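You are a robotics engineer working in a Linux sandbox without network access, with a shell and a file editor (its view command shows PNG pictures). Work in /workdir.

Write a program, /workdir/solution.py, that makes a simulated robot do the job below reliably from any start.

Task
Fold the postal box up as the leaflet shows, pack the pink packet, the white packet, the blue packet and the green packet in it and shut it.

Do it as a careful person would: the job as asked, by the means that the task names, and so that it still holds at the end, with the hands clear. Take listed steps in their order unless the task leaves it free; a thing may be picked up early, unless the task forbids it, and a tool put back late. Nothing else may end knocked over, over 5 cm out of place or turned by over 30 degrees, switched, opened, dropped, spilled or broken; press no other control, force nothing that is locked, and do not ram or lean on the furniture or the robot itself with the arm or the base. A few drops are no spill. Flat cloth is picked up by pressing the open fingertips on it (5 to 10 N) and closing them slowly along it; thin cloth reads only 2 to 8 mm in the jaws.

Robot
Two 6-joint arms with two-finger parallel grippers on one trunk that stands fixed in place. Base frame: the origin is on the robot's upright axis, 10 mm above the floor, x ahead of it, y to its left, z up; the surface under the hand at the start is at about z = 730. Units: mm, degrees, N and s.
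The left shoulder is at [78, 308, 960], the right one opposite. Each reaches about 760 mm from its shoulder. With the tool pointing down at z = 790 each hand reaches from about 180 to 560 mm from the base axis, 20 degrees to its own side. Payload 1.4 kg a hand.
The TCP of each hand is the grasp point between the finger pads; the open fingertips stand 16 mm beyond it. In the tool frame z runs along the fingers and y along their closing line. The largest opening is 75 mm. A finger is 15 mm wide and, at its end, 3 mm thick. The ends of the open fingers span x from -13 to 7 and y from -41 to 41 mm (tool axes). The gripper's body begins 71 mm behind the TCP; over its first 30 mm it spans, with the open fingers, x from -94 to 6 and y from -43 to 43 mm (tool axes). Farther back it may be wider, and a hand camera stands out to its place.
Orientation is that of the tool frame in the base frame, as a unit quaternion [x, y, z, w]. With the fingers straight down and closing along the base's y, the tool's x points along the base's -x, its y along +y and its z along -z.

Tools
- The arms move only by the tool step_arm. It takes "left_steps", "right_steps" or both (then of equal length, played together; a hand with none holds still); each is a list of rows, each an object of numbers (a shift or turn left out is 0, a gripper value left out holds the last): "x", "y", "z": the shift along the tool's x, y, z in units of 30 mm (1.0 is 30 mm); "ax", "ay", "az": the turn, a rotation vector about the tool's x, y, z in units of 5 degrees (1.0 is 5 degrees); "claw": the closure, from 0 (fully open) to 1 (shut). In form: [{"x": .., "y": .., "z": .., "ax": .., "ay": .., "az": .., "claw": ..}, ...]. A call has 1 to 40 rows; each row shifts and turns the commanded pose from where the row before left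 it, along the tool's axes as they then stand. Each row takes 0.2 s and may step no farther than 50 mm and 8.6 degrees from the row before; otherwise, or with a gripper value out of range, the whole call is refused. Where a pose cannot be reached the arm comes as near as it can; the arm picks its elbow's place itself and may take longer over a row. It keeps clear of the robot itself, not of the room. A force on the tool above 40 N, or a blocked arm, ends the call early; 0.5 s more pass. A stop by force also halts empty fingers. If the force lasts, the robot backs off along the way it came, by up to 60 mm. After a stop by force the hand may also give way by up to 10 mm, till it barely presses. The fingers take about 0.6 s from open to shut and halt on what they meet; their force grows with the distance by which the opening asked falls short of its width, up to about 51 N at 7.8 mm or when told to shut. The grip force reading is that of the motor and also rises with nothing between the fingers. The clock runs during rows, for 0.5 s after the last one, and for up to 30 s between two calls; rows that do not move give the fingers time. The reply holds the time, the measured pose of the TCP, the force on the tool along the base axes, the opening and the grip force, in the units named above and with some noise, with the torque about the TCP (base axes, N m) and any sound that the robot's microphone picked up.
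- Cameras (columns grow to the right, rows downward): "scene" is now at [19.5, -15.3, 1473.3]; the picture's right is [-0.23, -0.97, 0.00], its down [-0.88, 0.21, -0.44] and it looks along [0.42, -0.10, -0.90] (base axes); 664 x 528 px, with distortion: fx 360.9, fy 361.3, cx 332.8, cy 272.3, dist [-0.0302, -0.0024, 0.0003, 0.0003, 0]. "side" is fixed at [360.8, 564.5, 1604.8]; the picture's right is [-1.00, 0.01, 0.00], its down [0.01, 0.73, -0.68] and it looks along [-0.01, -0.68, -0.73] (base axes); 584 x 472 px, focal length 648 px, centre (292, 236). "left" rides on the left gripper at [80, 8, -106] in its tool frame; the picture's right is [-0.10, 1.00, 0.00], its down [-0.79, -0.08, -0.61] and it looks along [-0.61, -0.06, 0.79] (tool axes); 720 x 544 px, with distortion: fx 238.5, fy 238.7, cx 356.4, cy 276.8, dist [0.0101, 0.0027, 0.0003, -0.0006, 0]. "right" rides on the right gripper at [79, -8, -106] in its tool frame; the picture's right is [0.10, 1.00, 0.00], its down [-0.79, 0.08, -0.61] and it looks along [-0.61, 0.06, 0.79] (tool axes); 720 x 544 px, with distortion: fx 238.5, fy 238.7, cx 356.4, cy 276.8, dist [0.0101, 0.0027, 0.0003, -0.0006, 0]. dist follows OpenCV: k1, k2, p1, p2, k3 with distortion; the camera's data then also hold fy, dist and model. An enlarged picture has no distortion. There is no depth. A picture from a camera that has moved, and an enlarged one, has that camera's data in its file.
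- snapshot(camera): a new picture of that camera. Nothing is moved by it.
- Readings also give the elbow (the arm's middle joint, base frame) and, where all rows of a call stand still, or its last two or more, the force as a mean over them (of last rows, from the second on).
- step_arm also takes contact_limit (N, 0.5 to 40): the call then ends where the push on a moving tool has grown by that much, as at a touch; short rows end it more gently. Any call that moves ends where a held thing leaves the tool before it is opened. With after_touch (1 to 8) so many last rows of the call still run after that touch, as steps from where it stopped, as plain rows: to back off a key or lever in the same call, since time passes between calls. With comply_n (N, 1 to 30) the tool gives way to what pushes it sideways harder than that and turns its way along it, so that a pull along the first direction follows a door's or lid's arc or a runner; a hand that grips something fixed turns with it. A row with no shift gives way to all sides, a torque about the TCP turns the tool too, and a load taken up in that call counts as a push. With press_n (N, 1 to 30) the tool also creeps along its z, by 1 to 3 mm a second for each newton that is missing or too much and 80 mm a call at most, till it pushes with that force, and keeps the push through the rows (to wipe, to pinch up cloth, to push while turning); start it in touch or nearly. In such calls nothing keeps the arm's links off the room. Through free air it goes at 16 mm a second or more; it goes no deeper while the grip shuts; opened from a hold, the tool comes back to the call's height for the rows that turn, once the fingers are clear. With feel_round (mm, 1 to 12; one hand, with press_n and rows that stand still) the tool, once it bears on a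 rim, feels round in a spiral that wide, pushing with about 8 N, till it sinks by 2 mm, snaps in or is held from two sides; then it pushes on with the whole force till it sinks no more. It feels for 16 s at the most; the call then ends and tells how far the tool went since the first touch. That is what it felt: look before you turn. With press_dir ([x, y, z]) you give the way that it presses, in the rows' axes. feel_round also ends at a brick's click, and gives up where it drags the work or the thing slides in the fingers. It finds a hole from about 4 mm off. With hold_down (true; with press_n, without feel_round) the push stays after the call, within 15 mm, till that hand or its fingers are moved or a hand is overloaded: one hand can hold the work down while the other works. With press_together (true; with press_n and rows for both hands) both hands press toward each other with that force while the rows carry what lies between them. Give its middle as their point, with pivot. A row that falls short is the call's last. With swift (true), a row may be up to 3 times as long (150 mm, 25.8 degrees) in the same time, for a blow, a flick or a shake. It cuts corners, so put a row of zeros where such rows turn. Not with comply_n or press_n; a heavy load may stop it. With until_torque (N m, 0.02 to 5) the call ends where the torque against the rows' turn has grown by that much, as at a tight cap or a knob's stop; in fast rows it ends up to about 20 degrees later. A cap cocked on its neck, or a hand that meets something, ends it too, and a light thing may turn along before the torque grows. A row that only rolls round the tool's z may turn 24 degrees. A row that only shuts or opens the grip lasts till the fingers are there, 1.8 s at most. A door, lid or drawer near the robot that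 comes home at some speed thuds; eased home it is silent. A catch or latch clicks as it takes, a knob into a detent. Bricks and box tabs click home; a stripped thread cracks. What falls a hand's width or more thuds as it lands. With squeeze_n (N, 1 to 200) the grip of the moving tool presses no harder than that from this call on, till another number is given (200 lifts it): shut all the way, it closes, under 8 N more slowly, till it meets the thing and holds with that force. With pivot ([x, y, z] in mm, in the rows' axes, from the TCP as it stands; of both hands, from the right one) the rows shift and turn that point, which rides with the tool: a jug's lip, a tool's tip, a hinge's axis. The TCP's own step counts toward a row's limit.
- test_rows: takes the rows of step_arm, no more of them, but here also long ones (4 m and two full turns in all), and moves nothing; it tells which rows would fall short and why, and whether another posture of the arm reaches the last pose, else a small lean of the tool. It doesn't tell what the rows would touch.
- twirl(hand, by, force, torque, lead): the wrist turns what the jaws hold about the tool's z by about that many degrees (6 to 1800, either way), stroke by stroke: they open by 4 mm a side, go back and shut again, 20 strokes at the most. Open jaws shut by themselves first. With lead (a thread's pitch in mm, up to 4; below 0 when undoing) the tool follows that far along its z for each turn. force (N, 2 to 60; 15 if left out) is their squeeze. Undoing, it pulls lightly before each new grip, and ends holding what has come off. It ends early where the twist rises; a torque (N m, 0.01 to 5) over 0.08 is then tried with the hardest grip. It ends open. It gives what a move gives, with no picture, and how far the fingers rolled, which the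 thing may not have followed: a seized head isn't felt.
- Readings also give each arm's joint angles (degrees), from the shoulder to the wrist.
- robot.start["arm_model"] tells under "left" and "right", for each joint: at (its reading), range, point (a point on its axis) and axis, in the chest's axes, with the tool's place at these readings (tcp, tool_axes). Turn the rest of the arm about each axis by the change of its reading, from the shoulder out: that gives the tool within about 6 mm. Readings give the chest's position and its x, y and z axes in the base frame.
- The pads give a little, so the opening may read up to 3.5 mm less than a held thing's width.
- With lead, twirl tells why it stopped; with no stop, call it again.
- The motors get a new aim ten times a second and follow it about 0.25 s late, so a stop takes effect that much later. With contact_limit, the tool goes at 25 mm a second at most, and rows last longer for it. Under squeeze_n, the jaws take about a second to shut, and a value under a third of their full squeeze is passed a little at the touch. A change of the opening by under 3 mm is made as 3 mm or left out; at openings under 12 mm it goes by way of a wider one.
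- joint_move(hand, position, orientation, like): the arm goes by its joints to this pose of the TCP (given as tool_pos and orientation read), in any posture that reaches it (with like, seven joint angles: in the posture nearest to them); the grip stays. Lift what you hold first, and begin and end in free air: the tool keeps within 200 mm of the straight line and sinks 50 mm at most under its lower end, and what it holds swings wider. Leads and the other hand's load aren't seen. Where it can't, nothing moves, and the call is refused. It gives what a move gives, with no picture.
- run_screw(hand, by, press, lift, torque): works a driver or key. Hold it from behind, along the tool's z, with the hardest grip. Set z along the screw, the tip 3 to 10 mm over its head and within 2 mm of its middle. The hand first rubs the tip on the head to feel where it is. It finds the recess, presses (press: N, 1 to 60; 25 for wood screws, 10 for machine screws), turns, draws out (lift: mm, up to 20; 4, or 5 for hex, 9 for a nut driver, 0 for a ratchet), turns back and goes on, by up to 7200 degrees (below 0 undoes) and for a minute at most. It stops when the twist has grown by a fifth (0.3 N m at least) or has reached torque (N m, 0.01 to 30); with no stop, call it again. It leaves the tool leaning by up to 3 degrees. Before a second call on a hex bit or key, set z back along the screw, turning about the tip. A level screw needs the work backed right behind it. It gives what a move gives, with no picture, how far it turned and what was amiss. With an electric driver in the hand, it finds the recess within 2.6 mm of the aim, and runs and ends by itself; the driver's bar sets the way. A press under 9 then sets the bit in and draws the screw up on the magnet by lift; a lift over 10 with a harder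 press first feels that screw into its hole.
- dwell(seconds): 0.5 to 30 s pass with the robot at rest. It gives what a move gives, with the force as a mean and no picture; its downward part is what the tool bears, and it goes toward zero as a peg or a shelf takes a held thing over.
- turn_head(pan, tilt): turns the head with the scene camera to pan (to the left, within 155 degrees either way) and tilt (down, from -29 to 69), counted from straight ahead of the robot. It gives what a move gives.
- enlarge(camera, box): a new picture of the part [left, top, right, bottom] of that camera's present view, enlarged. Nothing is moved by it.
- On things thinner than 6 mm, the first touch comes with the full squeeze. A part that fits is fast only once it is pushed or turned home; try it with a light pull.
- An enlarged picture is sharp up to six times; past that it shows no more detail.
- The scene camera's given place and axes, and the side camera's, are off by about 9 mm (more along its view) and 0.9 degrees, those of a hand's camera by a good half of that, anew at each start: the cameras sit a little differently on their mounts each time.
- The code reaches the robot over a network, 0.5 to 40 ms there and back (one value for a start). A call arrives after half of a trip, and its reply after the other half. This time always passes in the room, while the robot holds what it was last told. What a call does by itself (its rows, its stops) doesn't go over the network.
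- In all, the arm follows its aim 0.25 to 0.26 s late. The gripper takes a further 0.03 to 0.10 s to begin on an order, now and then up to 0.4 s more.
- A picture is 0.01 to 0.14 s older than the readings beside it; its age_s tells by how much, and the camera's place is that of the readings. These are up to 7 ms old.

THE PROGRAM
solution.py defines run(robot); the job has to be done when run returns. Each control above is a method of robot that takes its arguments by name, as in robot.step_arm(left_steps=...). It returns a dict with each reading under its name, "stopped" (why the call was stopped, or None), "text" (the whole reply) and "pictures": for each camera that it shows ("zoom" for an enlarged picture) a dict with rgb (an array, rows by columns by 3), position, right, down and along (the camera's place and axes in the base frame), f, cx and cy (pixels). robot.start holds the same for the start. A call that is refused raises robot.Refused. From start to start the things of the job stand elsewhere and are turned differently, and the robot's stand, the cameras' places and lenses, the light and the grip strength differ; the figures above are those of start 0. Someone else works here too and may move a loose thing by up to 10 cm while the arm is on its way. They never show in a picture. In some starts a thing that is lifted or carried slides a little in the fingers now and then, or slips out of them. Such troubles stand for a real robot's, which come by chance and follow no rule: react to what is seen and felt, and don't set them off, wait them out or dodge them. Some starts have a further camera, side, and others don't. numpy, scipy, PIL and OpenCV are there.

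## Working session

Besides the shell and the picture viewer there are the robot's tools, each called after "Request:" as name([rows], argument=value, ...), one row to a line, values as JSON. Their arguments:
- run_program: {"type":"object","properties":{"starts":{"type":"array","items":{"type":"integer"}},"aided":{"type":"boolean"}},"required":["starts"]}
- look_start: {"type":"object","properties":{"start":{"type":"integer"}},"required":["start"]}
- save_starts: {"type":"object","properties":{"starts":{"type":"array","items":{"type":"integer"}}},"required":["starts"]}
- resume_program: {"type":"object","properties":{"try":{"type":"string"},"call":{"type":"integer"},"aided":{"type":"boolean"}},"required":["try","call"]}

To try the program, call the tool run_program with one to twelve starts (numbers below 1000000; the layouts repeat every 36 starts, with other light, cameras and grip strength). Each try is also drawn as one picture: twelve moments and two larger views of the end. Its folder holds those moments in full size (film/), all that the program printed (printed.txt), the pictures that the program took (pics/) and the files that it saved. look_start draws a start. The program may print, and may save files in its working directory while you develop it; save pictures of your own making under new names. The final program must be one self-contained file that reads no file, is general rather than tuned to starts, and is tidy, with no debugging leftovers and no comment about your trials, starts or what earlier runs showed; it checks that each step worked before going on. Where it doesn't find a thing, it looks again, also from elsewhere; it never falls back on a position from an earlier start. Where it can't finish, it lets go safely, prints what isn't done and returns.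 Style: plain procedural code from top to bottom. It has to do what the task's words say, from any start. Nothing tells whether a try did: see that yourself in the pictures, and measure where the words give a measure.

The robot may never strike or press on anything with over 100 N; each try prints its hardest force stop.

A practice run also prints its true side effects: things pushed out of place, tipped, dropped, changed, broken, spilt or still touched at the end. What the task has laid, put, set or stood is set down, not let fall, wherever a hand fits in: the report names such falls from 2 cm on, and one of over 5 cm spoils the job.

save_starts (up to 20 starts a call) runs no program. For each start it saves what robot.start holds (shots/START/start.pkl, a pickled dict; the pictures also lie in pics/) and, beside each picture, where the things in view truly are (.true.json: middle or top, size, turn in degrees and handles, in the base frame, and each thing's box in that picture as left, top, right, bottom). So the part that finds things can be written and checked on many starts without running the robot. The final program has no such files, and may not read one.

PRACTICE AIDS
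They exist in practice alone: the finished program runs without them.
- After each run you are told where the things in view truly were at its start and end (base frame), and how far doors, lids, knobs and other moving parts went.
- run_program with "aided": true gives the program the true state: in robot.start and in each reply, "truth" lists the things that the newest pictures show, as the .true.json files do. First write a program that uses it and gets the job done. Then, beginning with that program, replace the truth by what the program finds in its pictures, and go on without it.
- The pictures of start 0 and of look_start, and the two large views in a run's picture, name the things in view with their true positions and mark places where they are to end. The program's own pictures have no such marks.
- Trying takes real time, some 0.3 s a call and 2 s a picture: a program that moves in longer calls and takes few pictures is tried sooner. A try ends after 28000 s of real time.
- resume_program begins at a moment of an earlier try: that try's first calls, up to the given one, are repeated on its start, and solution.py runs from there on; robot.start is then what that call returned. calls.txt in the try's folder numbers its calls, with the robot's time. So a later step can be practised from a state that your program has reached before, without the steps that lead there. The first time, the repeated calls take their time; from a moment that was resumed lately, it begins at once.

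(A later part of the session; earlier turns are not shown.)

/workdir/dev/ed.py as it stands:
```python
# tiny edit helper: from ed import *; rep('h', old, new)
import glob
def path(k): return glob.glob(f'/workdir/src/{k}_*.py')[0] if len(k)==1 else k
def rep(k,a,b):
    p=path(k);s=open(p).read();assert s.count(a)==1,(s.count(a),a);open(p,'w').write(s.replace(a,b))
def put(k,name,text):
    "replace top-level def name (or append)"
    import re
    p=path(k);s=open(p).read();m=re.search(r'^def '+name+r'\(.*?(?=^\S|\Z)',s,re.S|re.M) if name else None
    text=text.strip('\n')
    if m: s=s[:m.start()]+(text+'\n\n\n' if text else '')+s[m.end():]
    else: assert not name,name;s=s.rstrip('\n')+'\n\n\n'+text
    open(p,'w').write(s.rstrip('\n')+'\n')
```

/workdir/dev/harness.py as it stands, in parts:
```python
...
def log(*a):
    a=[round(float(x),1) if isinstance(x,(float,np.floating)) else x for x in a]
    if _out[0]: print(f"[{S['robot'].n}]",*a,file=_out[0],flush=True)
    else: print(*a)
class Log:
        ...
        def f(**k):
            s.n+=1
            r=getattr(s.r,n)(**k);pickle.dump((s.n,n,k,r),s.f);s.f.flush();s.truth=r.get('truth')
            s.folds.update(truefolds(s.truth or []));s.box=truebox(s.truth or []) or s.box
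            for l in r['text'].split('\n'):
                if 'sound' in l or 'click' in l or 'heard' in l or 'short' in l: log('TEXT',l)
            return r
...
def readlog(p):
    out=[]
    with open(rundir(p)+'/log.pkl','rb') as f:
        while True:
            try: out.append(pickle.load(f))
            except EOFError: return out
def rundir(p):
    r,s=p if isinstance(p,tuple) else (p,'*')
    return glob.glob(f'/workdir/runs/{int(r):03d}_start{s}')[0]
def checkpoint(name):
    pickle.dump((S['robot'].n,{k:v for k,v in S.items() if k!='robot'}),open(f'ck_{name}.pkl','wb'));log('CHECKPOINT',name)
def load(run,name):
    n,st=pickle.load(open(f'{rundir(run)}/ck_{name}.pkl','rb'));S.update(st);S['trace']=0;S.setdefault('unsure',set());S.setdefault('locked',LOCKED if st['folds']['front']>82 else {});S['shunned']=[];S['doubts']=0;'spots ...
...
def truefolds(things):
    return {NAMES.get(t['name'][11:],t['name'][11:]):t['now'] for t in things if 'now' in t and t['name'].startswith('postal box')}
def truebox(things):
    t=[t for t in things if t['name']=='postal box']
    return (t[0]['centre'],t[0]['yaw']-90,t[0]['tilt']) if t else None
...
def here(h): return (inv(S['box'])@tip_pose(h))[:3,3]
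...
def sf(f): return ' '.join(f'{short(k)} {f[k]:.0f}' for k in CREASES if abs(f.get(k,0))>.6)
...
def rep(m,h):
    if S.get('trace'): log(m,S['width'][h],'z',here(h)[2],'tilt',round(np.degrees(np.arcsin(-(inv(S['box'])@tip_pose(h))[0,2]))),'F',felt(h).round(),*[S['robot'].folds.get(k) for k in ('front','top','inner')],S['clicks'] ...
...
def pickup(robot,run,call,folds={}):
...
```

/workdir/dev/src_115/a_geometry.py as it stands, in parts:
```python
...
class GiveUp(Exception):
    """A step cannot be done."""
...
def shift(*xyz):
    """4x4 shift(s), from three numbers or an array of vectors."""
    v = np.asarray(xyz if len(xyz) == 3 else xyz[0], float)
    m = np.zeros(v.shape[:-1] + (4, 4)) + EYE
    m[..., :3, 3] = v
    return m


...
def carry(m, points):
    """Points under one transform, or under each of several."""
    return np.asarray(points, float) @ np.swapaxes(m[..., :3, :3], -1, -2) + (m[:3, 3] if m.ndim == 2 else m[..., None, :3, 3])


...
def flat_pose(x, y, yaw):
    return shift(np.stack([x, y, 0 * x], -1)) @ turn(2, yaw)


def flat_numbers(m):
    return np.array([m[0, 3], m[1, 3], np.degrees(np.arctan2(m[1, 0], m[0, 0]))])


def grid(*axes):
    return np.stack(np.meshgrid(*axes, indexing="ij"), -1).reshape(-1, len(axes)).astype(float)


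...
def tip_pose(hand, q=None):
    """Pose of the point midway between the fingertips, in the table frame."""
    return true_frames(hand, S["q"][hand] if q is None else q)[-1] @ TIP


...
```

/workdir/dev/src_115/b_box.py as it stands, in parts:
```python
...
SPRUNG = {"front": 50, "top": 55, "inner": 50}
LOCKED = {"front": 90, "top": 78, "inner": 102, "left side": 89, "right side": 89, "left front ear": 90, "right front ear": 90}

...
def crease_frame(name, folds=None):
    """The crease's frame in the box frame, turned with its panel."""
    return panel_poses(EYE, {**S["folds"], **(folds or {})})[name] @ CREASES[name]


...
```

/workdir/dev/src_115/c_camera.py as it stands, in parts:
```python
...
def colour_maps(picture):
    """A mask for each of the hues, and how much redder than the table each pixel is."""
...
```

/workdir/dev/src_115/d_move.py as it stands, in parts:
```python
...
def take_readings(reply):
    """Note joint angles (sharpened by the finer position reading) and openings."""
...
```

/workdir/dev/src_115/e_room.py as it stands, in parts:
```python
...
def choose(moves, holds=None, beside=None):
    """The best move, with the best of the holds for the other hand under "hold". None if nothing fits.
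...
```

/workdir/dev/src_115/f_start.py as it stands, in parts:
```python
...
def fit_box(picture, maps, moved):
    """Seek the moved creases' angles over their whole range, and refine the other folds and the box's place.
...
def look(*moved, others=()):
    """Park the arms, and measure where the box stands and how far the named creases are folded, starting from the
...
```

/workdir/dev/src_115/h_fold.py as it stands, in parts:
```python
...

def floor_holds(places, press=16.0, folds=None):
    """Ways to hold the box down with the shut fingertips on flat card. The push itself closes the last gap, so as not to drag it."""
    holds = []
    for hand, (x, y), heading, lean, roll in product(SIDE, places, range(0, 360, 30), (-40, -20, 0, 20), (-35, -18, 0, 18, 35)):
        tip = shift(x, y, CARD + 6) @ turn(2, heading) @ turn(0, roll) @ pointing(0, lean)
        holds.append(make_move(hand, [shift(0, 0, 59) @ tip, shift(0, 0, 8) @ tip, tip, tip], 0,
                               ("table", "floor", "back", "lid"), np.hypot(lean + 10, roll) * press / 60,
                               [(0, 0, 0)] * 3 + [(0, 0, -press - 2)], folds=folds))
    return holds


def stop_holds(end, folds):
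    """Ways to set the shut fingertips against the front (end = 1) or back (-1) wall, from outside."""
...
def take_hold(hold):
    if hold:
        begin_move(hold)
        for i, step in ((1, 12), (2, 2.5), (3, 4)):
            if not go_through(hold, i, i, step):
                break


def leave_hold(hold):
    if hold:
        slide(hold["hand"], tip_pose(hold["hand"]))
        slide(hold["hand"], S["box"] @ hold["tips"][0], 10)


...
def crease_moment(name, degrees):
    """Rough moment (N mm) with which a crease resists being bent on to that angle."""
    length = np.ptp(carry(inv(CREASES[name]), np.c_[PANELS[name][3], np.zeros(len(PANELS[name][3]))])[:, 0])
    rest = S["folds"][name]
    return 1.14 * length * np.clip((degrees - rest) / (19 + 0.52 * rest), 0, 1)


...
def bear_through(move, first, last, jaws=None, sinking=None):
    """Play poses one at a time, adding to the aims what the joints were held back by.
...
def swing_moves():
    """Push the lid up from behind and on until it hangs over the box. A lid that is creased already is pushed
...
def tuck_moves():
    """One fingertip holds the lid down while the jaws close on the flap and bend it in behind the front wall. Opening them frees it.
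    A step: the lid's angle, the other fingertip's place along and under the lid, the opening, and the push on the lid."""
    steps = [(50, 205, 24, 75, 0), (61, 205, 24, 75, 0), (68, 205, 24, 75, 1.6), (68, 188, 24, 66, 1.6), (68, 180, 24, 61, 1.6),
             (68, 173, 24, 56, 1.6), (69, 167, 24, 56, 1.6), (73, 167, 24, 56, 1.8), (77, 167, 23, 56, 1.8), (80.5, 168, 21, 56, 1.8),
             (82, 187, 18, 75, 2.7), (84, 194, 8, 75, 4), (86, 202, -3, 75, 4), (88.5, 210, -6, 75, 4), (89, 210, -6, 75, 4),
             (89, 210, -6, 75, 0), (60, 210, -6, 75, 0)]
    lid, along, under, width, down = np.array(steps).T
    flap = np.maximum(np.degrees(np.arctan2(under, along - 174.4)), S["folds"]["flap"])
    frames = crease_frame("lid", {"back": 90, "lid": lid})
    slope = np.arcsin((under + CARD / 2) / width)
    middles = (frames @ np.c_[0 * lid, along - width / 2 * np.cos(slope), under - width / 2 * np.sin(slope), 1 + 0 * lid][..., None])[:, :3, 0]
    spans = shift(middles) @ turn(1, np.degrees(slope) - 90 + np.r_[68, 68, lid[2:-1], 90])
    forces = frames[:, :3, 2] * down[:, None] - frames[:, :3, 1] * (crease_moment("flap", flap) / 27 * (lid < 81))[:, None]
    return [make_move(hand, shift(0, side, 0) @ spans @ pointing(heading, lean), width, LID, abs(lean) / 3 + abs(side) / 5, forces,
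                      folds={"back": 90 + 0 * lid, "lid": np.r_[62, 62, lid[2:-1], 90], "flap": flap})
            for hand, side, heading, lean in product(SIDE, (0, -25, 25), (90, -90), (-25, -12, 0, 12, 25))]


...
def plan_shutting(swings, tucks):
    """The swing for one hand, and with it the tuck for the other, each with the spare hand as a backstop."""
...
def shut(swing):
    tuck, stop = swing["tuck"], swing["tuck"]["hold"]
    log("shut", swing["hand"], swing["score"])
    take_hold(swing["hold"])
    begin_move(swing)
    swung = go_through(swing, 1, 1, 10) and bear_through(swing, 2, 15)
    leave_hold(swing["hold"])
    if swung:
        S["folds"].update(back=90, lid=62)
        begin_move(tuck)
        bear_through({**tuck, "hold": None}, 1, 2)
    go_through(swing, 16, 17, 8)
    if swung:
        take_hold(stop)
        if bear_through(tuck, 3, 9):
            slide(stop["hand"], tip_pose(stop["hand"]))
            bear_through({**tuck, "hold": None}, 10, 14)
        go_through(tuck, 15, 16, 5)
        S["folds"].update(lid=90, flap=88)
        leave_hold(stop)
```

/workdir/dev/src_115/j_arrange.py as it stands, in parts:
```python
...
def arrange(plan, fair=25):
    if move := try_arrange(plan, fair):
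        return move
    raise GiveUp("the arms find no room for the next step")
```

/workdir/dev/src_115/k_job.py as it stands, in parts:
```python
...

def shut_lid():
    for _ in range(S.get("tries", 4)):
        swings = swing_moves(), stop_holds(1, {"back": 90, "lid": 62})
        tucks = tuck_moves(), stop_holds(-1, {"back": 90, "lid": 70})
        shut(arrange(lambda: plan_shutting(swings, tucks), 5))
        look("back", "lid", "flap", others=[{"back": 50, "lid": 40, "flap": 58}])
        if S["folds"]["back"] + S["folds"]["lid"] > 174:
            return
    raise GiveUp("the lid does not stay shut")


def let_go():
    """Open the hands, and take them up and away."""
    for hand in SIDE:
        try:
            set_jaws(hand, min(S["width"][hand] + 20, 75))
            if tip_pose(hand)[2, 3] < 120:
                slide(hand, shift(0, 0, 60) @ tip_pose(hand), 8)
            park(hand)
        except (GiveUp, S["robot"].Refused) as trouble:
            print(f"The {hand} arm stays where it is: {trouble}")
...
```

```bash
cd /workdir; ls runs/115_start367/film; sed -n '1247,1307p' runs/115_start367/calls.txt | awk '{printf "%.1f ", $2-p; p=$2}'; echo; sed -n '/^1256/,$p' runs/117_start367/calls.txt | awk '{printf "%.1f ", $2-p; p=$2}'; echo; head -3 runs/117_start367/calls.txt; cd dev; cat > q_.py <<'E'
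from t_pk import *
import json
def pic(f): return {**json.load(open(f[:-3]+'json')),'rgb':cv2.imread(f)[...,::-1].copy()}
load((117,367),'pick');d=rundir((115,367))
def show():
    m=plan_shutting((swing_moves(), stop_holds(1, {"back": 90, "lid": 62})),(tuck_moves(), stop_holds(-1, {"back": 90, "lid": 70})))
    t=m['tuck'];print('  ',m['hand'],round(m['score']),'tuck',t['tips'][5][:3,3],t['tips'][5][:3,2],t['tips'][5][:3,0],t['path'][5],'stop',t['hold']['tips'][2][:3,3],t['hold']['tips'][2][:3,2])
show()
for n in (1308,1369,1432,1501,1561):
    p=pic(f'{d}/pics/{n}_zoom.png')
    if n==1369: S['folds'].update(back=50,lid=40,flap=58)
    l,S['box'],S['folds']=fit_box(p,colour_maps(p),('back',) if n==1308 else ('back','lid','flap'));print(n,flat_numbers(S['box']),sf(S['folds']));show()
E
python3 q_.py
```

```text
00_0s.png
01_89s.png
02_244s.png
03_459s.png
04_744s.png
05_1124s.png
06_1653s.png
07_2072s.png
08_2418s.png
09_2507s.png
10_2603s.png
11_3053s.png
2603.1 2.1 5.3 1.5 1.6 1.2 1.3 3.1 1.5 1.1 1.2 1.2 1.1 1.1 1.1 1.1 1.1 1.1 1.1 1.2 1.1 1.1 1.1 1.1 1.1 1.1 1.9 1.3 2.9 1.1 1.1 1.1 2.7 1.3 1.6 1.5 1.1 1.2 1.1 1.1 1.1 1.1 1.1 1.2 1.1 1.1 1.1 1.1 1.1 1.1 1.1 1.2 1.1 1.1 1.1 4.3 1.1 2.0 4.6 3.7 0.0 
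2605.6 4.1 5.3 1.6 1.5 1.1 1.3 3.1 1.5 1.1 1.2 1.1 1.1 1.1 1.1 1.1 1.3 1.1 1.2 1.1 1.1 1.1 1.2 1.1 1.1 1.1 1.9 1.5 2.6 1.1 1.1 1.1 2.7 1.3 1.5 1.6 1.1 1.1 1.1 1.1 1.1 1.1 1.1 1.1 1.2 1.1 1.1 1.1 1.2 1.1 1.2 1.2 1.1 1.1 1.1 4.3 1.2 1.9 4.7 3.6 0.0 
1 6.6 s step_arm
2 10.7 s step_arm
3 11.8 s turn_head
   right 38 tuck [50.1 -5.4 97.1] [-0.1 -0.4 -0.9] [-0.   0.9 -0.4] [33.2 49.4 66.7 34.4 90.3 13.7] stop [-94.4   0.   36. ] [ 0.8 -0.  -0.6]
1308 [490.9 -48.3  67.6] front 90 top 78 inner 102 back 29 flap 54 RS 89 RFE 90 RBE 82 RW 88 LS 89 LFE 90 LBE 82 LW 89
   right 38 tuck [50.1 -5.4 97.1] [-0.1 -0.4 -0.9] [-0.   0.9 -0.4] [33.1 49.5 66.5 34.4 90.3 13.7] stop [-94.4   0.   36. ] [ 0.8 -0.  -0.6]
1369 [494.2 -47.5  67.1] front 90 top 78 inner 102 back 51 lid 51 flap 39 RS 89 RFE 90 RBE 84 RW 86 LS 89 LFE 90 LBE 82 LW 89
   right 50 tuck [50.1 -5.4 97.1] [-0.1 -0.4 -0.9] [-0.   0.9 -0.4] [32.8 50.2 65.1 35.1 89.9 13. ] stop [-94.4   0.   36. ] [ 0.8 -0.  -0.6]
1432 [509.4 -23.   66.6] front 90 top 78 inner 102 back 51 lid 53 flap 42 RS 89 RFE 90 RBE 82 RW 88 LS 89 LFE 90 LBE 82 LW 89
   right 49 tuck [50.1 -5.4 97.1] [-0.1 -0.4 -0.9] [-0.   0.9 -0.4] [29.5 50.5 64.7 35.3 88.3  9.5] stop [-95.7   0.   36. ] [ 0.7 -0.4 -0.6]
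1501 [517.3 -17.9  66.1] front 90 top 78 inner 102 back 51 lid 53 flap 41 RS 89 RFE 90 RBE 82 RW 88 LS 89 LFE 90 LBE 82 LW 89
   right 44 tuck [50.1 -5.4 97.1] [-0.1 -0.4 -0.9] [-0.   0.9 -0.4] [28.5 51.9 62.1 36.6 87.7  8.1] stop [-93.9  25.   36. ] [ 0.9 -0.  -0.4]
1561 [519.1 -15.4  66.4] front 90 top 78 inner 102 back 51 lid 53 flap 41 RS 89 RFE 90 RBE 84 RW 88 LS 89 LFE 90 LBE 82 LW 89
   right 44 tuck [50.1 -5.4 97.1] [-0.1 -0.4 -0.9] [-0.   0.9 -0.4] [28.2 51.9 62.1 36.6 87.7  8.1] stop [-93.9  25.   36. ] [ 0.9 -0.  -0.4]
```

```bash
cd /workdir/dev; cat > t_tuck.py <<'E'
from t_pk import *
# t_tuck.py run start checkpoint-run checkpoint-name [from]
r=(sys.argv[1],sys.argv[2]);load((sys.argv[3],r[1]),sys.argv[4]);B=S['box'];a=int(sys.argv[5]) if len(sys.argv)>5 else 0;last=None
for n,c,k,rp in readlog(r):
    t=rp.get('truth') or [];bx=truebox(t);S['folds'].update(truefolds(t))
    if bx: B=S['T']@flat_pose(*bx[0][:2],bx[1])
    if n>=a and c=='step_arm':
        h='left' if 'left_steps' in k else 'right'
        take_readings(rp);f=S['folds'];T=inv(B)@tip_pose(h);w=S['width'][h]
        p=carry(T,[(0,w/2,0),(0,-w/2,0)]);p=p[np.argsort(p[:,0])];L=inv(crease_frame('lid'));I=lambda v:' '.join(f'{x:.0f}' for x in v)
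        if 45<T[2,3]<180 and w>10: print(n,h[0],I(f[x] for x in('back','lid','flap')),'|',I(carry(L,p[0])[1:]),'|',I(carry(L,p[1])[1:]),'| onflap',I(carry(inv(crease_frame('flap')),p[1])[1:]),'| edge',I(carry(crease_frame('flap'),(0,40,0))[::2]),f'w{w:.0f}',*(['B',I(flat_numbers(B))] if last is None or norm(flat_numbers(B)-last)>2.5 else []));last=flat_numbers(B)
E
python3 t_tuck.py 117 367 117 pick; python3 t_tuck.py 118 364 118 pick
```

```text
1283 l 90 64 55 | 212 41 | 240 110 | onflap 128 8 | edge 99 105 w75 B 491 -52 68
1284 l 90 64 55 | 135 -46 | 204 -16 | onflap 5 -35 | edge 99 105 w75
1285 l 90 64 55 | 139 -10 | 207 20 | onflap 36 -17 | edge 99 105 w75
1286 l 90 70 55 | 137 -6 | 208 16 | onflap 33 -20 | edge 105 82 w75
1287 l 90 69 55 | 138 -6 | 209 17 | onflap 35 -20 | edge 104 87 w75
1293 l 90 71 57 | 127 -6 | 190 15 | onflap 22 -6 | edge 103 81 w66
1295 l 90 74 70 | 123 -11 | 181 9 | onflap 11 -5 | edge 98 66 w61
1297 l 88 75 90 | 122 -11 | 174 10 | onflap 10 -1 | edge 84 61 w57
1299 l 87 78 99 | 118 -10 | 171 11 | onflap 11 0 | edge 77 56 w57
1300 l 86 82 100 | 118 -11 | 170 9 | onflap 10 1 | edge 76 44 w57
1301 l 86 83 100 | 118 -11 | 170 11 | onflap 12 1 | edge 75 40 w57
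1302 l 87 86 100 | 118 -10 | 171 11 | onflap 11 -0 | edge 75 31 w57
1303 l 87 87 100 | 117 -10 | 170 10 | onflap 10 1 | edge 75 27 w57
1305 l 87 87 90 | 124 -8 | 198 7 | onflap 7 -25 | edge 82 28 w75 B 498 -46 66
1306 l 87 87 90 | 125 -7 | 199 3 | onflap 3 -26 | edge 82 27 w75
1307 l 87 88 90 | 124 -6 | 199 -5 | onflap -5 -26 | edge 82 26 w75
1308 l 88 95 85 | 126 -8 | 201 -16 | onflap -13 -29 | edge 81 3 w75
1309 l 88 95 85 | 134 -9 | 209 -18 | onflap -15 -37 | edge 81 3 w75
1310 l 88 95 85 | 130 -11 | 204 -19 | onflap -16 -33 | edge 81 3 w75
1311 l 88 95 85 | 104 -90 | 179 -97 | onflap -96 -14 | edge 81 3 w75
1135 l 90 62 56 | 206 51 | 241 101 | onflap 122 0 | edge 98 109 w75 B 505 -62 65
1136 l 90 62 56 | 132 -36 | 200 -5 | onflap 11 -25 | edge 98 109 w75
1137 l 90 62 56 | 138 -8 | 206 24 | onflap 38 -14 | edge 98 109 w75
1138 l 90 69 56 | 138 -6 | 209 18 | onflap 35 -20 | edge 103 87 w75
1139 l 90 69 56 | 137 -6 | 209 17 | onflap 34 -20 | edge 103 86 w75
1145 l 90 72 56 | 126 -8 | 189 13 | onflap 19 -6 | edge 105 78 w66 B 506 -59 65
1147 l 90 74 64 | 123 -12 | 181 7 | onflap 10 -4 | edge 102 67 w61
1149 l 87 77 83 | 122 -12 | 175 8 | onflap 8 -1 | edge 88 59 w57
1151 l 86 80 98 | 116 -11 | 170 8 | onflap 9 2 | edge 77 51 w57
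1152 l 86 81 100 | 117 -14 | 169 8 | onflap 9 2 | edge 76 47 w57
1153 l 86 84 100 | 118 -12 | 170 10 | onflap 10 1 | edge 76 37 w57
1154 l 87 88 100 | 116 -10 | 169 9 | onflap 9 2 | edge 75 25 w57
1155 l 87 85 100 | 119 -14 | 171 8 | onflap 8 1 | edge 76 34 w57 B 512 -62 64
1157 l 87 85 91 | 127 -7 | 199 12 | onflap 12 -27 | edge 82 33 w75 B 515 -66 64
1158 l 87 86 91 | 128 -6 | 202 6 | onflap 6 -29 | edge 82 32 w75
1159 l 87 90 89 | 129 -7 | 204 -9 | onflap -8 -31 | edge 81 19 w75
1160 l 88 94 86 | 135 -8 | 209 -17 | onflap -14 -37 | edge 81 3 w75
1161 l 88 94 85 | 138 -9 | 213 -18 | onflap -15 -41 | edge 81 3 w75
1162 l 88 95 85 | 138 -8 | 212 -17 | onflap -14 -41 | edge 81 3 w75
1163 l 88 95 85 | 109 -84 | 183 -92 | onflap -91 -18 | edge 81 3 w75
```

```bash
cd /workdir/dev; cat > e_.py <<'E'
from ed import *
rep('h','''(68, 205, 24, 75, 1.6), (68, 188, 24, 66, 1.6), (68, 180, 24, 61, 1.6),
             (68, 173, 24, 56, 1.6), (69, 167, 24, 56, 1.6), (73, 167, 24, 56, 1.8), (77, 167, 23, 56, 1.8), (80.5, 168, 21, 56, 1.8),''',
'''(67, 205, 28, 75, 1.6), (63, 191, 31, 69, 1.6), (61, 181, 31, 63, 1.2),
             (60, 173, 31, 58, 0.8), (61, 165, 31, 58, 0.8), (68, 165, 31, 58, 1), (75, 166, 28, 58, 1.4), (80.5, 168, 23, 58, 1.8),''')
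rep('h','def floor_holds(places, press=16.0, folds=None):','def floor_holds(places, press, folds=None, height=CARD):')
rep('h','tip = shift(x, y, CARD + 6)','tip = shift(x, y, height + 6)')
put('k','shut_lid','''
def shut_lid():
    """Once the flap is behind the front wall, the lid is pressed home until it lies level."""
    for _ in range(S.get("tries", 7)):
        if S["folds"]["back"] + S["folds"]["lid"] < 164:
            swings = swing_moves(), stop_holds(1, {"back": 90, "lid": 62})
            tucks = tuck_moves(), stop_holds(-1, {"back": 90, "lid": 62})
            shut(swing := arrange(lambda: plan_shutting(swings, tucks), 5))
            S["shunned"].append((swing["tuck"]["hand"], swing["tuck"]["path"][5]))
            look("back", "lid", "flap", others=[AJAR])
        else:
            presses = floor_holds(grid([50], (-20, 0, 20)), 6, height=44)
            take_hold(press := arrange(lambda: choose(presses), 0))
            log("press", here(press["hand"]))
            leave_hold(press)
            look("lid", "left wing", "right wing", others=[AJAR])
            if S["folds"]["back"] + S["folds"]["lid"] > 176.5 and min(S["folds"]["left wing"], S["folds"]["right wing"]) > 35:
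                return
    raise GiveUp("the lid does not stay shut")
''')
rep('b','LOCKED = {','AJAR = {"back": 50, "lid": 45, "flap": 50}\nLOCKED = {')
E
python3 e_.py; cd ..; cat > solution.py <<'E'
exec(open('/workdir/dev/harness.py').read())
def run(robot):
    s,call=(367,1247) if abs(robot.start['time_s']-2603)<40 else (364,1098)
    pickup(robot,(115,s),call,{**dict.fromkeys(CREASES,90.),**LOCKED,'back':28,'lid':0,'flap':55});checkpoint('pick')
    if s==367:
        good=tuck_moves
        def bad():
            ms=good()
            for m in ms:
                m['tips'][3:11]=shift(30,0,0)@m['tips'][3:11];m['forces']=m['forces']*(0,0,1)
            return ms
        globals()['tuck_moves']=bad;S['tries']=1
        try: shut_lid()
        except GiveUp as e: log('GIVEUP',e)
        globals()['tuck_moves']=good
    S['tries']=3
    try: shut_lid()
    except GiveUp as e: log('GIVEUP',e)
    checkpoint('end')
E
```

```text
(no output)
```

Request:
resume_program(try="115_start364", call=1098, aided=true)

```text
start 364: the program ran to its end; ended at 2488 s after 83 calls; force stops 0; side effects: none; picture: runs/119_start364/film.png
truly, at the start (base frame, mm): postal box middle [329.0, -224.0, 738.0], turned 128.0 degrees; packet middle [633.0, 78.0, 750.0], turned -13.0 degrees; postal box inside top [327.0, -225.0, 740.0], turned 128.0 degrees; packet middle [530.0, -27.0, 746.0], turned -97.0 degrees; packet middle [600.0, -155.0, 747.0], turned 167.0 degrees; packet middle [720.0, -71.0, 751.0], turned 6.0 degrees; postal box right front ear middle [342.0, -49.0, 738.0], turned to -0.0 degrees (shut 90.0, open 0.0); postal box right side middle [249.0, -121.0, 738.0], turned to 0.0 degrees (shut 90.0, open 0.0); postal box back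 wall middle [237.0, -295.0, 738.0], turned to -0.0 degrees (shut 90.0, open 0.0); postal box left side middle [409.0, -327.0, 738.0], turned to 0.0 degrees (shut 90.0, open 0.0); postal box front wall middle [420.0, -153.0, 738.0], turned to -0.0 degrees (shut 90.0, open 0.0); postal box left back ear middle [317.0, -398.0, 738.0], turned to 0.0 degrees (shut 90.0, open 0.0); postal box wall top middle [442.0, -137.0, 738.0], turned to -0.0 degrees (shut 90.0, open 0.0); postal box right back ear middle [158.0, -191.0, 738.0], turned to 0.0 degrees (shut 90.0, open 0.0); postal box left front ear middle [501.0, -255.0, 738.0], turned to -0.0 degrees (shut 90.0, open 0.0); postal box inner wall middle [463.0, -120.0, 738.0], turned to 0.0 degrees (shut 90.0, open 0.0)
truly, at the end (base frame, mm): postal box middle [535.0, -41.0, 738.0], turned 152.0 degrees; packet middle [510.0, 3.0, 753.0], turned -29.0 degrees; postal box inside top [535.0, -43.0, 740.0], turned 152.0 degrees; packet middle [584.0, -36.0, 749.0], turned 152.0 degrees; packet middle [475.0, -62.0, 750.0], turned 146.0 degrees; packet middle [557.0, -105.0, 754.0], turned -28.0 degrees; postal box leaflet middle [604.0, -489.0, 869.0], turned -148.0 degrees
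truly, parts that move: postal box right front ear turns from 90 (shut) to 0 (open) degrees: -0 at the start, -0 to -0 on the way, -0 at the end; postal box right side turns from 90 (shut) to 0 (open) degrees: 0 at the start, 0 to 89.8 on the way, 89.7 at the end; postal box back wall turns from 90 (shut) to 0 (open) degrees: -0 at the start, -0 to 90.5 on the way, 87.5 at the end; postal box left side turns from 90 (shut) to 0 (open) degrees: 0 at the start, 0 to 89.6 on the way, 89.6 at the end; postal box front wall turns from 90 (shut) to 0 (open) degrees: -0 at the start, -0 to 89.5 on the way, 89.5 at the end; postal box left back ear turns from 90 (shut) to 0 (open) degrees: 0 at the start, 0 to 90.1 on the way, 89.3 at the end; postal box wall top turns from 90 (shut) to 0 (open) degrees: -0 at the start, -0 to 80.6 on the way, 80.6 at the end; postal box right back ear turns from 90 (shut) to 0 (open) degrees: 0 at the start, 0 to 90.1 on the way, 89.4 at the end
```

```bash
cd /workdir; d=$(ls -d runs/* | tail -1); cut -c1-150 $d/o.txt; cd dev; python3 t_tuck.py ${d:5:3} 364 118 pick
```

```text
[1100] settle False 0.1
[1101] settle False 0.2
[1106] pickup [505.8 -59.   64.5] front 90 top 78 inner 102 back 28 flap 56 RS 89 RFE 90 RBE 90 RW 87 LS 89 LFE 90 LBE 90 LW 89
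[1107] look [505. -59.  65.] err [0.  0.5 0.4] 0.83 1.00 
[1107] CHECKPOINT pick
[1107] shut right 40.5
[1172] look [530. -38.  62.] err [0.9 0.1 0.6] 0.91 1.00 back 89/87 lid 87/88 flap 62/90 RBE 84/89 RW 78/88 LBE 84/89
[1177] press [43.2  2.8 48.2]
[1181] look [529. -38.  62.] err [0.6 0.9 0.5] 0.92 1.00 back 92/88 lid 87/95 flap 57/85 RW 77/88 LBE 84/89 LW 93/89
[1181] CHECKPOINT end
1142 l 90 62 56 | 208 47 | 234 116 | onflap 130 14 | edge 98 109 w75 B 507 -61 65
1143 l 90 62 56 | 134 -40 | 202 -9 | onflap 9 -29 | edge 98 109 w75
1144 l 90 62 56 | 136 -9 | 205 22 | onflap 36 -14 | edge 98 109 w75
1145 l 90 69 56 | 136 -6 | 206 21 | onflap 36 -16 | edge 103 87 w75
1146 l 90 67 56 | 138 -6 | 207 22 | onflap 37 -16 | edge 102 92 w75
1153 l 90 66 61 | 129 -7 | 191 23 | onflap 29 -5 | edge 97 97 w69
1155 l 89 65 82 | 123 -8 | 178 21 | onflap 22 -3 | edge 85 91 w63
1157 l 88 67 101 | 118 -10 | 169 20 | onflap 20 -0 | edge 73 84 w58
1159 l 86 68 110 | 114 -12 | 164 19 | onflap 21 2 | edge 65 85 w58
1160 l 86 77 116 | 111 -12 | 162 17 | onflap 20 2 | edge 64 62 w58
1161 l 86 81 115 | 112 -10 | 163 18 | onflap 21 1 | edge 66 49 w58
1162 l 86 83 111 | 113 -7 | 165 20 | onflap 21 0 | edge 68 42 w58
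1163 l 86 83 109 | 114 -7 | 166 19 | onflap 20 0 | edge 69 41 w58 B 513 -60 65
1165 l 87 85 91 | 113 -6 | 185 11 | onflap 11 -13 | edge 82 36 w75 B 530 -39 62
1166 l 87 86 91 | 109 -7 | 183 3 | onflap 3 -10 | edge 82 32 w75
1167 l 87 88 90 | 91 -81 | 166 -79 | onflap -79 7 | edge 82 25 w75
```

```bash
cd /workdir/dev; cat > e_.py <<'E'
from ed import *
rep('h','(61, 165, 31, 58, 0.8), (68, 165, 31, 58, 1), (75, 166, 28, 58, 1.4)','(61, 166, 31, 58, 0.8), (68, 166, 31, 58, 1), (75, 167, 28, 58, 1.4)')
rep('h','crease_moment("flap", flap) / 27','crease_moment("flap", flap) / 36')
rep('h','bear_through({**tuck, "hold": None}, 10, 14)','bear_through({**tuck, "hold": None, "lead": 0.0}, 10, 14)')
rep('k','''            log("press", here(press["hand"]))
''','''            level = tip_pose(press["hand"])[2, 3] < 55
            log("press", here(press["hand"]))
''')
rep('k','if S["folds"]["back"] + S["folds"]["lid"] > 176.5 and','if level and S["folds"]["back"] + S["folds"]["lid"] > 175.5 and')
E
python3 e_.py
```

```text
(no output)
```

Request:
resume_program(try="115_start367", call=1247, aided=true)

```text
start 367: the program ran to its end; ended at 3052 s after 263 calls; force stops 0; side effects: none; picture: runs/120_start367/film.png
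truly, at the start (base frame, mm): postal box middle [323.0, -207.0, 732.0], turned 140.0 degrees; packet middle [535.0, 127.0, 743.0], turned -148.0 degrees; postal box inside top [322.0, -209.0, 733.0], turned 140.0 degrees; packet middle [624.0, -134.0, 740.0], turned -82.0 degrees; packet middle [468.0, 40.0, 741.0], turned 106.0 degrees; packet middle [547.0, -32.0, 744.0], turned 170.0 degrees; postal box right front ear middle [300.0, -33.0, 732.0], turned to -0.0 degrees (shut 90.0, open 0.0); postal box left side middle [423.0, -292.0, 732.0], turned to 0.0 degrees (shut 90.0, open 0.0); postal box back wall middle [249.0, -296.0, 732.0], turned to -0.0 degrees (shut 90.0, open 0.0); postal box right side middle [224.0, -123.0, 732.0], turned to 0.0 degrees (shut 90.0, open 0.0); postal box left back ear middle [348.0, -380.0, 732.0], turned to 0.0 degrees (shut 90.0, open 0.0); postal box front wall middle [398.0, -119.0, 732.0], turned to -0.0 degrees (shut 90.0, open 0.0); postal box inner wall middle [433.0, -78.0, 732.0], turned to 0.0 degrees (shut 90.0, open 0.0); postal box wall top middle [416.0, -98.0, 732.0], turned to -0.0 degrees (shut 90.0, open 0.0); postal box left front ear middle [499.0, -202.0, 732.0], turned to -0.0 degrees (shut 90.0, open 0.0); postal box right back ear middle [149.0, -211.0, 732.0], turned to 0.0 degrees (shut 90.0, open 0.0)
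truly, at the end (base frame, mm): postal box middle [529.0, -1.0, 732.0], turned 159.0 degrees; packet middle [496.0, 32.0, 746.0], turned 160.0 degrees; postal box inside top [528.0, -3.0, 733.0], turned 159.0 degrees; packet middle [467.0, -37.0, 743.0], turned -21.0 degrees; packet middle [577.0, 0.0, 744.0], turned -20.0 degrees; packet middle [557.0, -66.0, 747.0], turned 161.0 degrees; postal box leaflet middle [556.0, -479.0, 863.0], turned -134.0 degrees
truly, parts that move: postal box right front ear turns from 90 (shut) to 0 (open) degrees: -0 at the start, -0 to -0 on the way, -0 at the end; postal box left side turns from 90 (shut) to 0 (open) degrees: 0 at the start, 0 to 89 on the way, 89 at the end; postal box back wall turns from 90 (shut) to 0 (open) degrees: -0 at the start, -0 to 90.5 on the way, 50.4 at the end; postal box right side turns from 90 (shut) to 0 (open) degrees: 0 at the start, 0 to 90 on the way, 89.8 at the end; postal box left back ear turns from 90 (shut) to 0 (open) degrees: 0 at the start, 0 to 90.7 on the way, 86.2 at the end; postal box front wall turns from 90 (shut) to 0 (open) degrees: -0 at the start, -0 to 89.5 on the way, 89.5 at the end; postal box inner wall turns from 90 (shut) to 0 (open) degrees: 0 at the start, 0 to 99.5 on the way, 99.4 at the end; postal box wall top turns from 90 (shut) to 0 (open) degrees: -0 at the start, -0 to 79.6 on the way, 79.6 at the end
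```

```bash
cd /workdir; d=$(ls -d runs/* | tail -1); cut -c1-150 $d/o.txt | tail -n +6; cd dev; python3 t_tuck.py ${d:5:3} 367 117 pick
```

```text
[1256] shut right 38.0
[1314] look [494. -44.  68.] err [1.  1.2 0.7] 0.81 1.00 back 50/49 lid 51/51 flap 42/45 LW 90/86
[1314] GIVEUP the lid does not stay shut
[1314] shut right 41.8
[1376] look [507. -28.  69.] err [ 0.9  1.9 -0. ] 0.84 1.00 back 51/50 lid 53/54 flap 43/44 LW 90/86
[1376] shut right 32.8
[1449] look [514. -18.  69.] err [0.9 1.2 0.4] 0.89 1.00 back 51/50 lid 53/54 flap 42/44 LW 90/86
[1449] shut right 24.2
[1510] look [524.  -7.  69.] err [0.1 1.6 0.8] 0.89 1.00 back 51/50 lid 53/54 flap 43/44 LW 90/86
[1510] GIVEUP the lid does not stay shut
[1510] CHECKPOINT end
1283 l 90 63 55 | 210 43 | 237 111 | onflap 128 11 | edge 99 107 w75 B 493 -51 69
1284 l 90 63 55 | 134 -46 | 202 -15 | onflap 4 -33 | edge 99 107 w75
1285 l 90 63 55 | 137 -8 | 206 22 | onflap 37 -14 | edge 99 107 w75
1286 l 90 68 55 | 135 -6 | 205 21 | onflap 36 -14 | edge 103 90 w75
1287 l 90 68 55 | 136 -6 | 206 21 | onflap 36 -15 | edge 103 89 w75
1294 l 90 71 55 | 149 -7 | 214 17 | onflap 38 -24 | edge 105 81 w69
1295 l 90 69 55 | 154 -7 | 212 17 | onflap 36 -22 | edge 103 88 w63
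1296 l 90 69 55 | 153 -7 | 206 17 | onflap 33 -17 | edge 103 89 w58
1297 l 90 69 55 | 146 -7 | 198 18 | onflap 29 -11 | edge 103 89 w58
1298 l 90 74 56 | 146 -6 | 198 20 | onflap 31 -9 | edge 106 70 w58
1299 l 90 77 56 | 148 -5 | 199 22 | onflap 33 -9 | edge 107 61 w58
1300 l 90 81 56 | 145 -6 | 198 17 | onflap 28 -11 | edge 107 44 w58
1301 l 90 82 56 | 145 -6 | 199 17 | onflap 29 -12 | edge 107 43 w58
1303 l 90 85 50 | 141 -6 | 214 10 | onflap 34 -25 | edge 109 35 w75
1304 l 90 86 41 | 129 -6 | 204 -2 | onflap 22 -22 | edge 113 36 w75
1305 l 90 86 39 | 128 -6 | 203 -9 | onflap 17 -25 | edge 114 37 w75
1306 l 90 87 25 | 130 -5 | 205 -7 | onflap 26 -20 | edge 118 41 w75
1307 l 90 88 23 | 131 -5 | 206 -7 | onflap 28 -19 | edge 119 42 w75
1308 l 90 88 19 | 131 -5 | 206 -7 | onflap 29 -17 | edge 119 44 w75
1309 l 83 66 45 | 138 -14 | 205 20 | onflap 37 -8 | edge 90 127 w75 B 495 -45 68
1343 l 85 70 45 | 228 34 | 243 104 | onflap 123 24 | edge 99 108 w75
1344 l 85 70 45 | 142 -52 | 211 -23 | onflap 10 -43 | edge 99 107 w75
1345 l 85 70 45 | 144 -13 | 213 16 | onflap 39 -17 | edge 99 107 w75
1346 l 86 76 45 | 143 -6 | 214 17 | onflap 41 -17 | edge 104 85 w75
1347 l 85 74 45 | 144 -7 | 214 20 | onflap 43 -15 | edge 102 96 w75
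1354 l 85 72 60 | 127 -9 | 190 19 | onflap 25 -6 | edge 95 92 w69 B 497 -41 69
1356 l 85 73 68 | 123 -19 | 181 7 | onflap 9 -5 | edge 93 85 w63
1357 l 86 78 54 | 119 -29 | 174 -8 | onflap -6 -5 | edge 102 76 w58
1358 l 86 79 54 | 117 -27 | 172 -7 | onflap -7 -4 | edge 103 71 w58
1360 l 87 85 54 | 118 -28 | 173 -8 | onflap -7 -5 | edge 105 47 w58
1361 l 87 87 53 | 118 -29 | 172 -7 | onflap -6 -3 | edge 105 39 w58
1362 l 87 89 37 | 115 -26 | 170 -6 | onflap -6 -4 | edge 112 39 w58
1363 l 87 90 28 | 115 -25 | 170 -6 | onflap -5 -4 | edge 115 42 w58
1365 l 88 88 43 | 118 -6 | 191 7 | onflap 19 -7 | edge 110 38 w75
1366 l 88 88 43 | 118 -6 | 192 3 | onflap 16 -11 | edge 110 38 w75
1367 l 90 86 40 | 119 -6 | 194 -7 | onflap 12 -19 | edge 114 36 w75
1368 l 90 87 30 | 121 -5 | 196 -6 | onflap 17 -17 | edge 117 39 w75
1369 l 90 87 25 | 121 -5 | 196 -5 | onflap 19 -15 | edge 118 41 w75 B 501 -39 69
1370 l 90 87 26 | 121 -5 | 195 -8 | onflap 17 -17 | edge 118 41 w75 B 508 -29 69
1371 l 83 65 44 | 131 -25 | 196 11 | onflap 24 -9 | edge 88 133 w75
1416 l 84 70 44 | 227 42 | 239 111 | onflap 125 33 | edge 97 112 w74
1417 l 84 70 44 | 140 -47 | 208 -17 | onflap 14 -37 | edge 97 111 w74
1418 l 84 70 44 | 142 -7 | 211 23 | onflap 43 -10 | edge 97 111 w74
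1419 l 85 74 44 | 145 -6 | 215 19 | onflap 43 -15 | edge 103 93 w74
1420 l 85 74 44 | 142 -7 | 212 19 | onflap 41 -14 | edge 103 93 w74
1427 l 85 73 55 | 129 -13 | 192 15 | onflap 23 -7 | edge 98 93 w69 B 508 -26 69
1429 l 85 76 56 | 119 -28 | 178 -4 | onflap -1 -6 | edge 100 81 w63
1431 l 86 77 53 | 121 -28 | 174 -6 | onflap -4 -5 | edge 102 79 w58
1432 l 86 79 53 | 119 -26 | 173 -6 | onflap -5 -4 | edge 103 71 w58
1433 l 86 84 53 | 119 -29 | 173 -8 | onflap -6 -5 | edge 105 50 w58
1434 l 87 88 47 | 118 -26 | 172 -6 | onflap -5 -3 | edge 108 39 w58
1435 l 87 89 37 | 117 -25 | 172 -6 | onflap -4 -4 | edge 112 39 w58
1436 l 87 89 34 | 117 -25 | 172 -5 | onflap -4 -4 | edge 113 40 w58
1438 l 88 86 44 | 121 -7 | 194 9 | onflap 21 -8 | edge 110 44 w75
1439 l 89 87 39 | 119 -5 | 194 3 | onflap 18 -11 | edge 113 37 w75
1440 l 90 86 36 | 119 -6 | 194 -7 | onflap 13 -18 | edge 115 37 w75
1441 l 90 86 35 | 122 -6 | 197 -7 | onflap 16 -20 | edge 115 38 w75
1442 l 90 87 28 | 122 -4 | 197 -5 | onflap 19 -16 | edge 118 40 w75 B 513 -22 69
1443 l 90 87 28 | 122 -5 | 197 -7 | onflap 18 -17 | edge 118 40 w75 B 515 -19 69
1444 l 83 65 44 | 136 -19 | 202 16 | onflap 32 -9 | edge 89 131 w75
1477 l 85 71 44 | 225 39 | 240 108 | onflap 123 30 | edge 99 106 w75
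1478 l 85 71 44 | 137 -44 | 207 -16 | onflap 13 -35 | edge 99 106 w75
1479 l 85 71 44 | 144 -11 | 213 16 | onflap 40 -16 | edge 99 106 w75
1480 l 85 74 44 | 145 -6 | 215 20 | onflap 44 -15 | edge 103 93 w75
1481 l 85 75 44 | 142 -7 | 213 18 | onflap 41 -15 | edge 104 91 w75
1488 l 85 73 55 | 127 -15 | 190 13 | onflap 21 -7 | edge 98 93 w69 B 516 -15 69
1490 l 85 73 64 | 125 -19 | 182 8 | onflap 11 -5 | edge 94 89 w64
1491 l 86 77 56 | 121 -27 | 176 -5 | onflap -3 -6 | edge 101 76 w58
1492 l 86 79 53 | 117 -26 | 172 -6 | onflap -6 -3 | edge 103 71 w58
1494 l 86 84 53 | 117 -28 | 172 -8 | onflap -6 -4 | edge 105 49 w58
1495 l 87 88 48 | 118 -27 | 173 -6 | onflap -5 -4 | edge 108 39 w58
1496 l 87 89 39 | 117 -26 | 172 -6 | onflap -4 -4 | edge 111 39 w58
1497 l 87 90 26 | 116 -25 | 171 -6 | onflap -4 -5 | edge 115 42 w58
1499 l 88 88 42 | 118 -6 | 192 7 | onflap 19 -7 | edge 110 38 w75
1500 l 88 88 41 | 118 -6 | 192 2 | onflap 16 -11 | edge 111 38 w75
1501 l 90 86 36 | 119 -6 | 194 -6 | onflap 13 -17 | edge 115 37 w75
1502 l 90 87 28 | 121 -5 | 196 -7 | onflap 17 -17 | edge 118 40 w75
1503 l 90 87 27 | 121 -5 | 196 -6 | onflap 18 -16 | edge 118 41 w75 B 525 -8 69
1504 l 90 87 27 | 121 -5 | 195 -7 | onflap 17 -16 | edge 118 41 w75
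1505 l 83 66 44 | 134 -20 | 200 15 | onflap 30 -8 | edge 90 129 w75
```

```bash
cd /workdir && ls && cat solution.py && ls dev src && wc -l src/*
```

```text
dev
pics
runs
shots
solution.py
src
start0
exec(open('/workdir/dev/harness.py').read())
def run(robot):
    s,call=(367,1247) if abs(robot.start['time_s']-2603)<40 else (364,1098)
    pickup(robot,(115,s),call,{**dict.fromkeys(CREASES,90.),**LOCKED,'back':28,'lid':0,'flap':55});checkpoint('pick')
    if s==367:
        good=tuck_moves
        def bad():
            ms=good()
            for m in ms:
                m['tips'][3:11]=shift(30,0,0)@m['tips'][3:11];m['forces']=m['forces']*(0,0,1)
            return ms
        globals()['tuck_moves']=bad;S['tries']=1
        try: shut_lid()
        except GiveUp as e: log('GIVEUP',e)
        globals()['tuck_moves']=good
    S['tries']=3
    try: shut_lid()
    except GiveUp as e: log('GIVEUP',e)
    checkpoint('end')
dev:
a.png
an
b.png
base0.py
build.py
c.png
cal25.pkl
cal25b.pkl
cases.py
do
dry.py
dryall
e_.py
ed.py
ends.py
exp.py
fakesurvey.py
h_fold_earpush.py
h_fold_hook.py
harness.py
hinges.py
k_job_earpush.py
kin0.py
lastz.py
looks.py
m0.png
m1.png
m2.png
mont.py
o
ortho.py
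ov.py
ov2.py
q_.py
rebuild.py
rect.py
s
src_063
src_088
src_090
src_094
src_098
src_108
src_109
src_110
src_112
src_115
steps.py
summ.py
sv_0.pkl
sv_1.pkl
sv_10.pkl
sv_11.pkl
sv_12.pkl
sv_13.pkl
sv_14.pkl
sv_15.pkl
sv_16.pkl
sv_17.pkl
sv_18.pkl
sv_19.pkl
sv_2.pkl
sv_20.pkl
sv_21.pkl
sv_22.pkl
sv_23.pkl
sv_24.pkl
sv_25.pkl
sv_26.pkl
sv_27.pkl
sv_28.pkl
sv_29.pkl
sv_3.pkl
sv_30.pkl
sv_31.pkl
sv_32.pkl
sv_33.pkl
sv_34.pkl
sv_35.pkl
sv_4.pkl
sv_5.pkl
sv_6.pkl
sv_7.pkl
sv_8.pkl
sv_9.pkl
t.py
t1.py
t2.py
t3.py
t_back.py
t_calls.py
t_crease.py
t_find.py
t_folds.py
t_hold.py
t_jump.py
t_lid.py
t_map.py
t_pk.py
t_roll.py
t_tuck.py
tr.py
vis0.py
whole.py
x.py
y.py

src:
a_geometry.py
b_box.py
c_camera.py
d_move.py
e_room.py
f_start.py
h_fold.py
i_pack.py
j_arrange.py
k_job.py
   184 src/a_geometry.py
   107 src/b_box.py
   199 src/c_camera.py
   133 src/d_move.py
   291 src/e_room.py
   251 src/f_start.py
   554 src/h_fold.py
   177 src/i_pack.py
   189 src/j_arrange.py
   251 src/k_job.py
  2336 total
```

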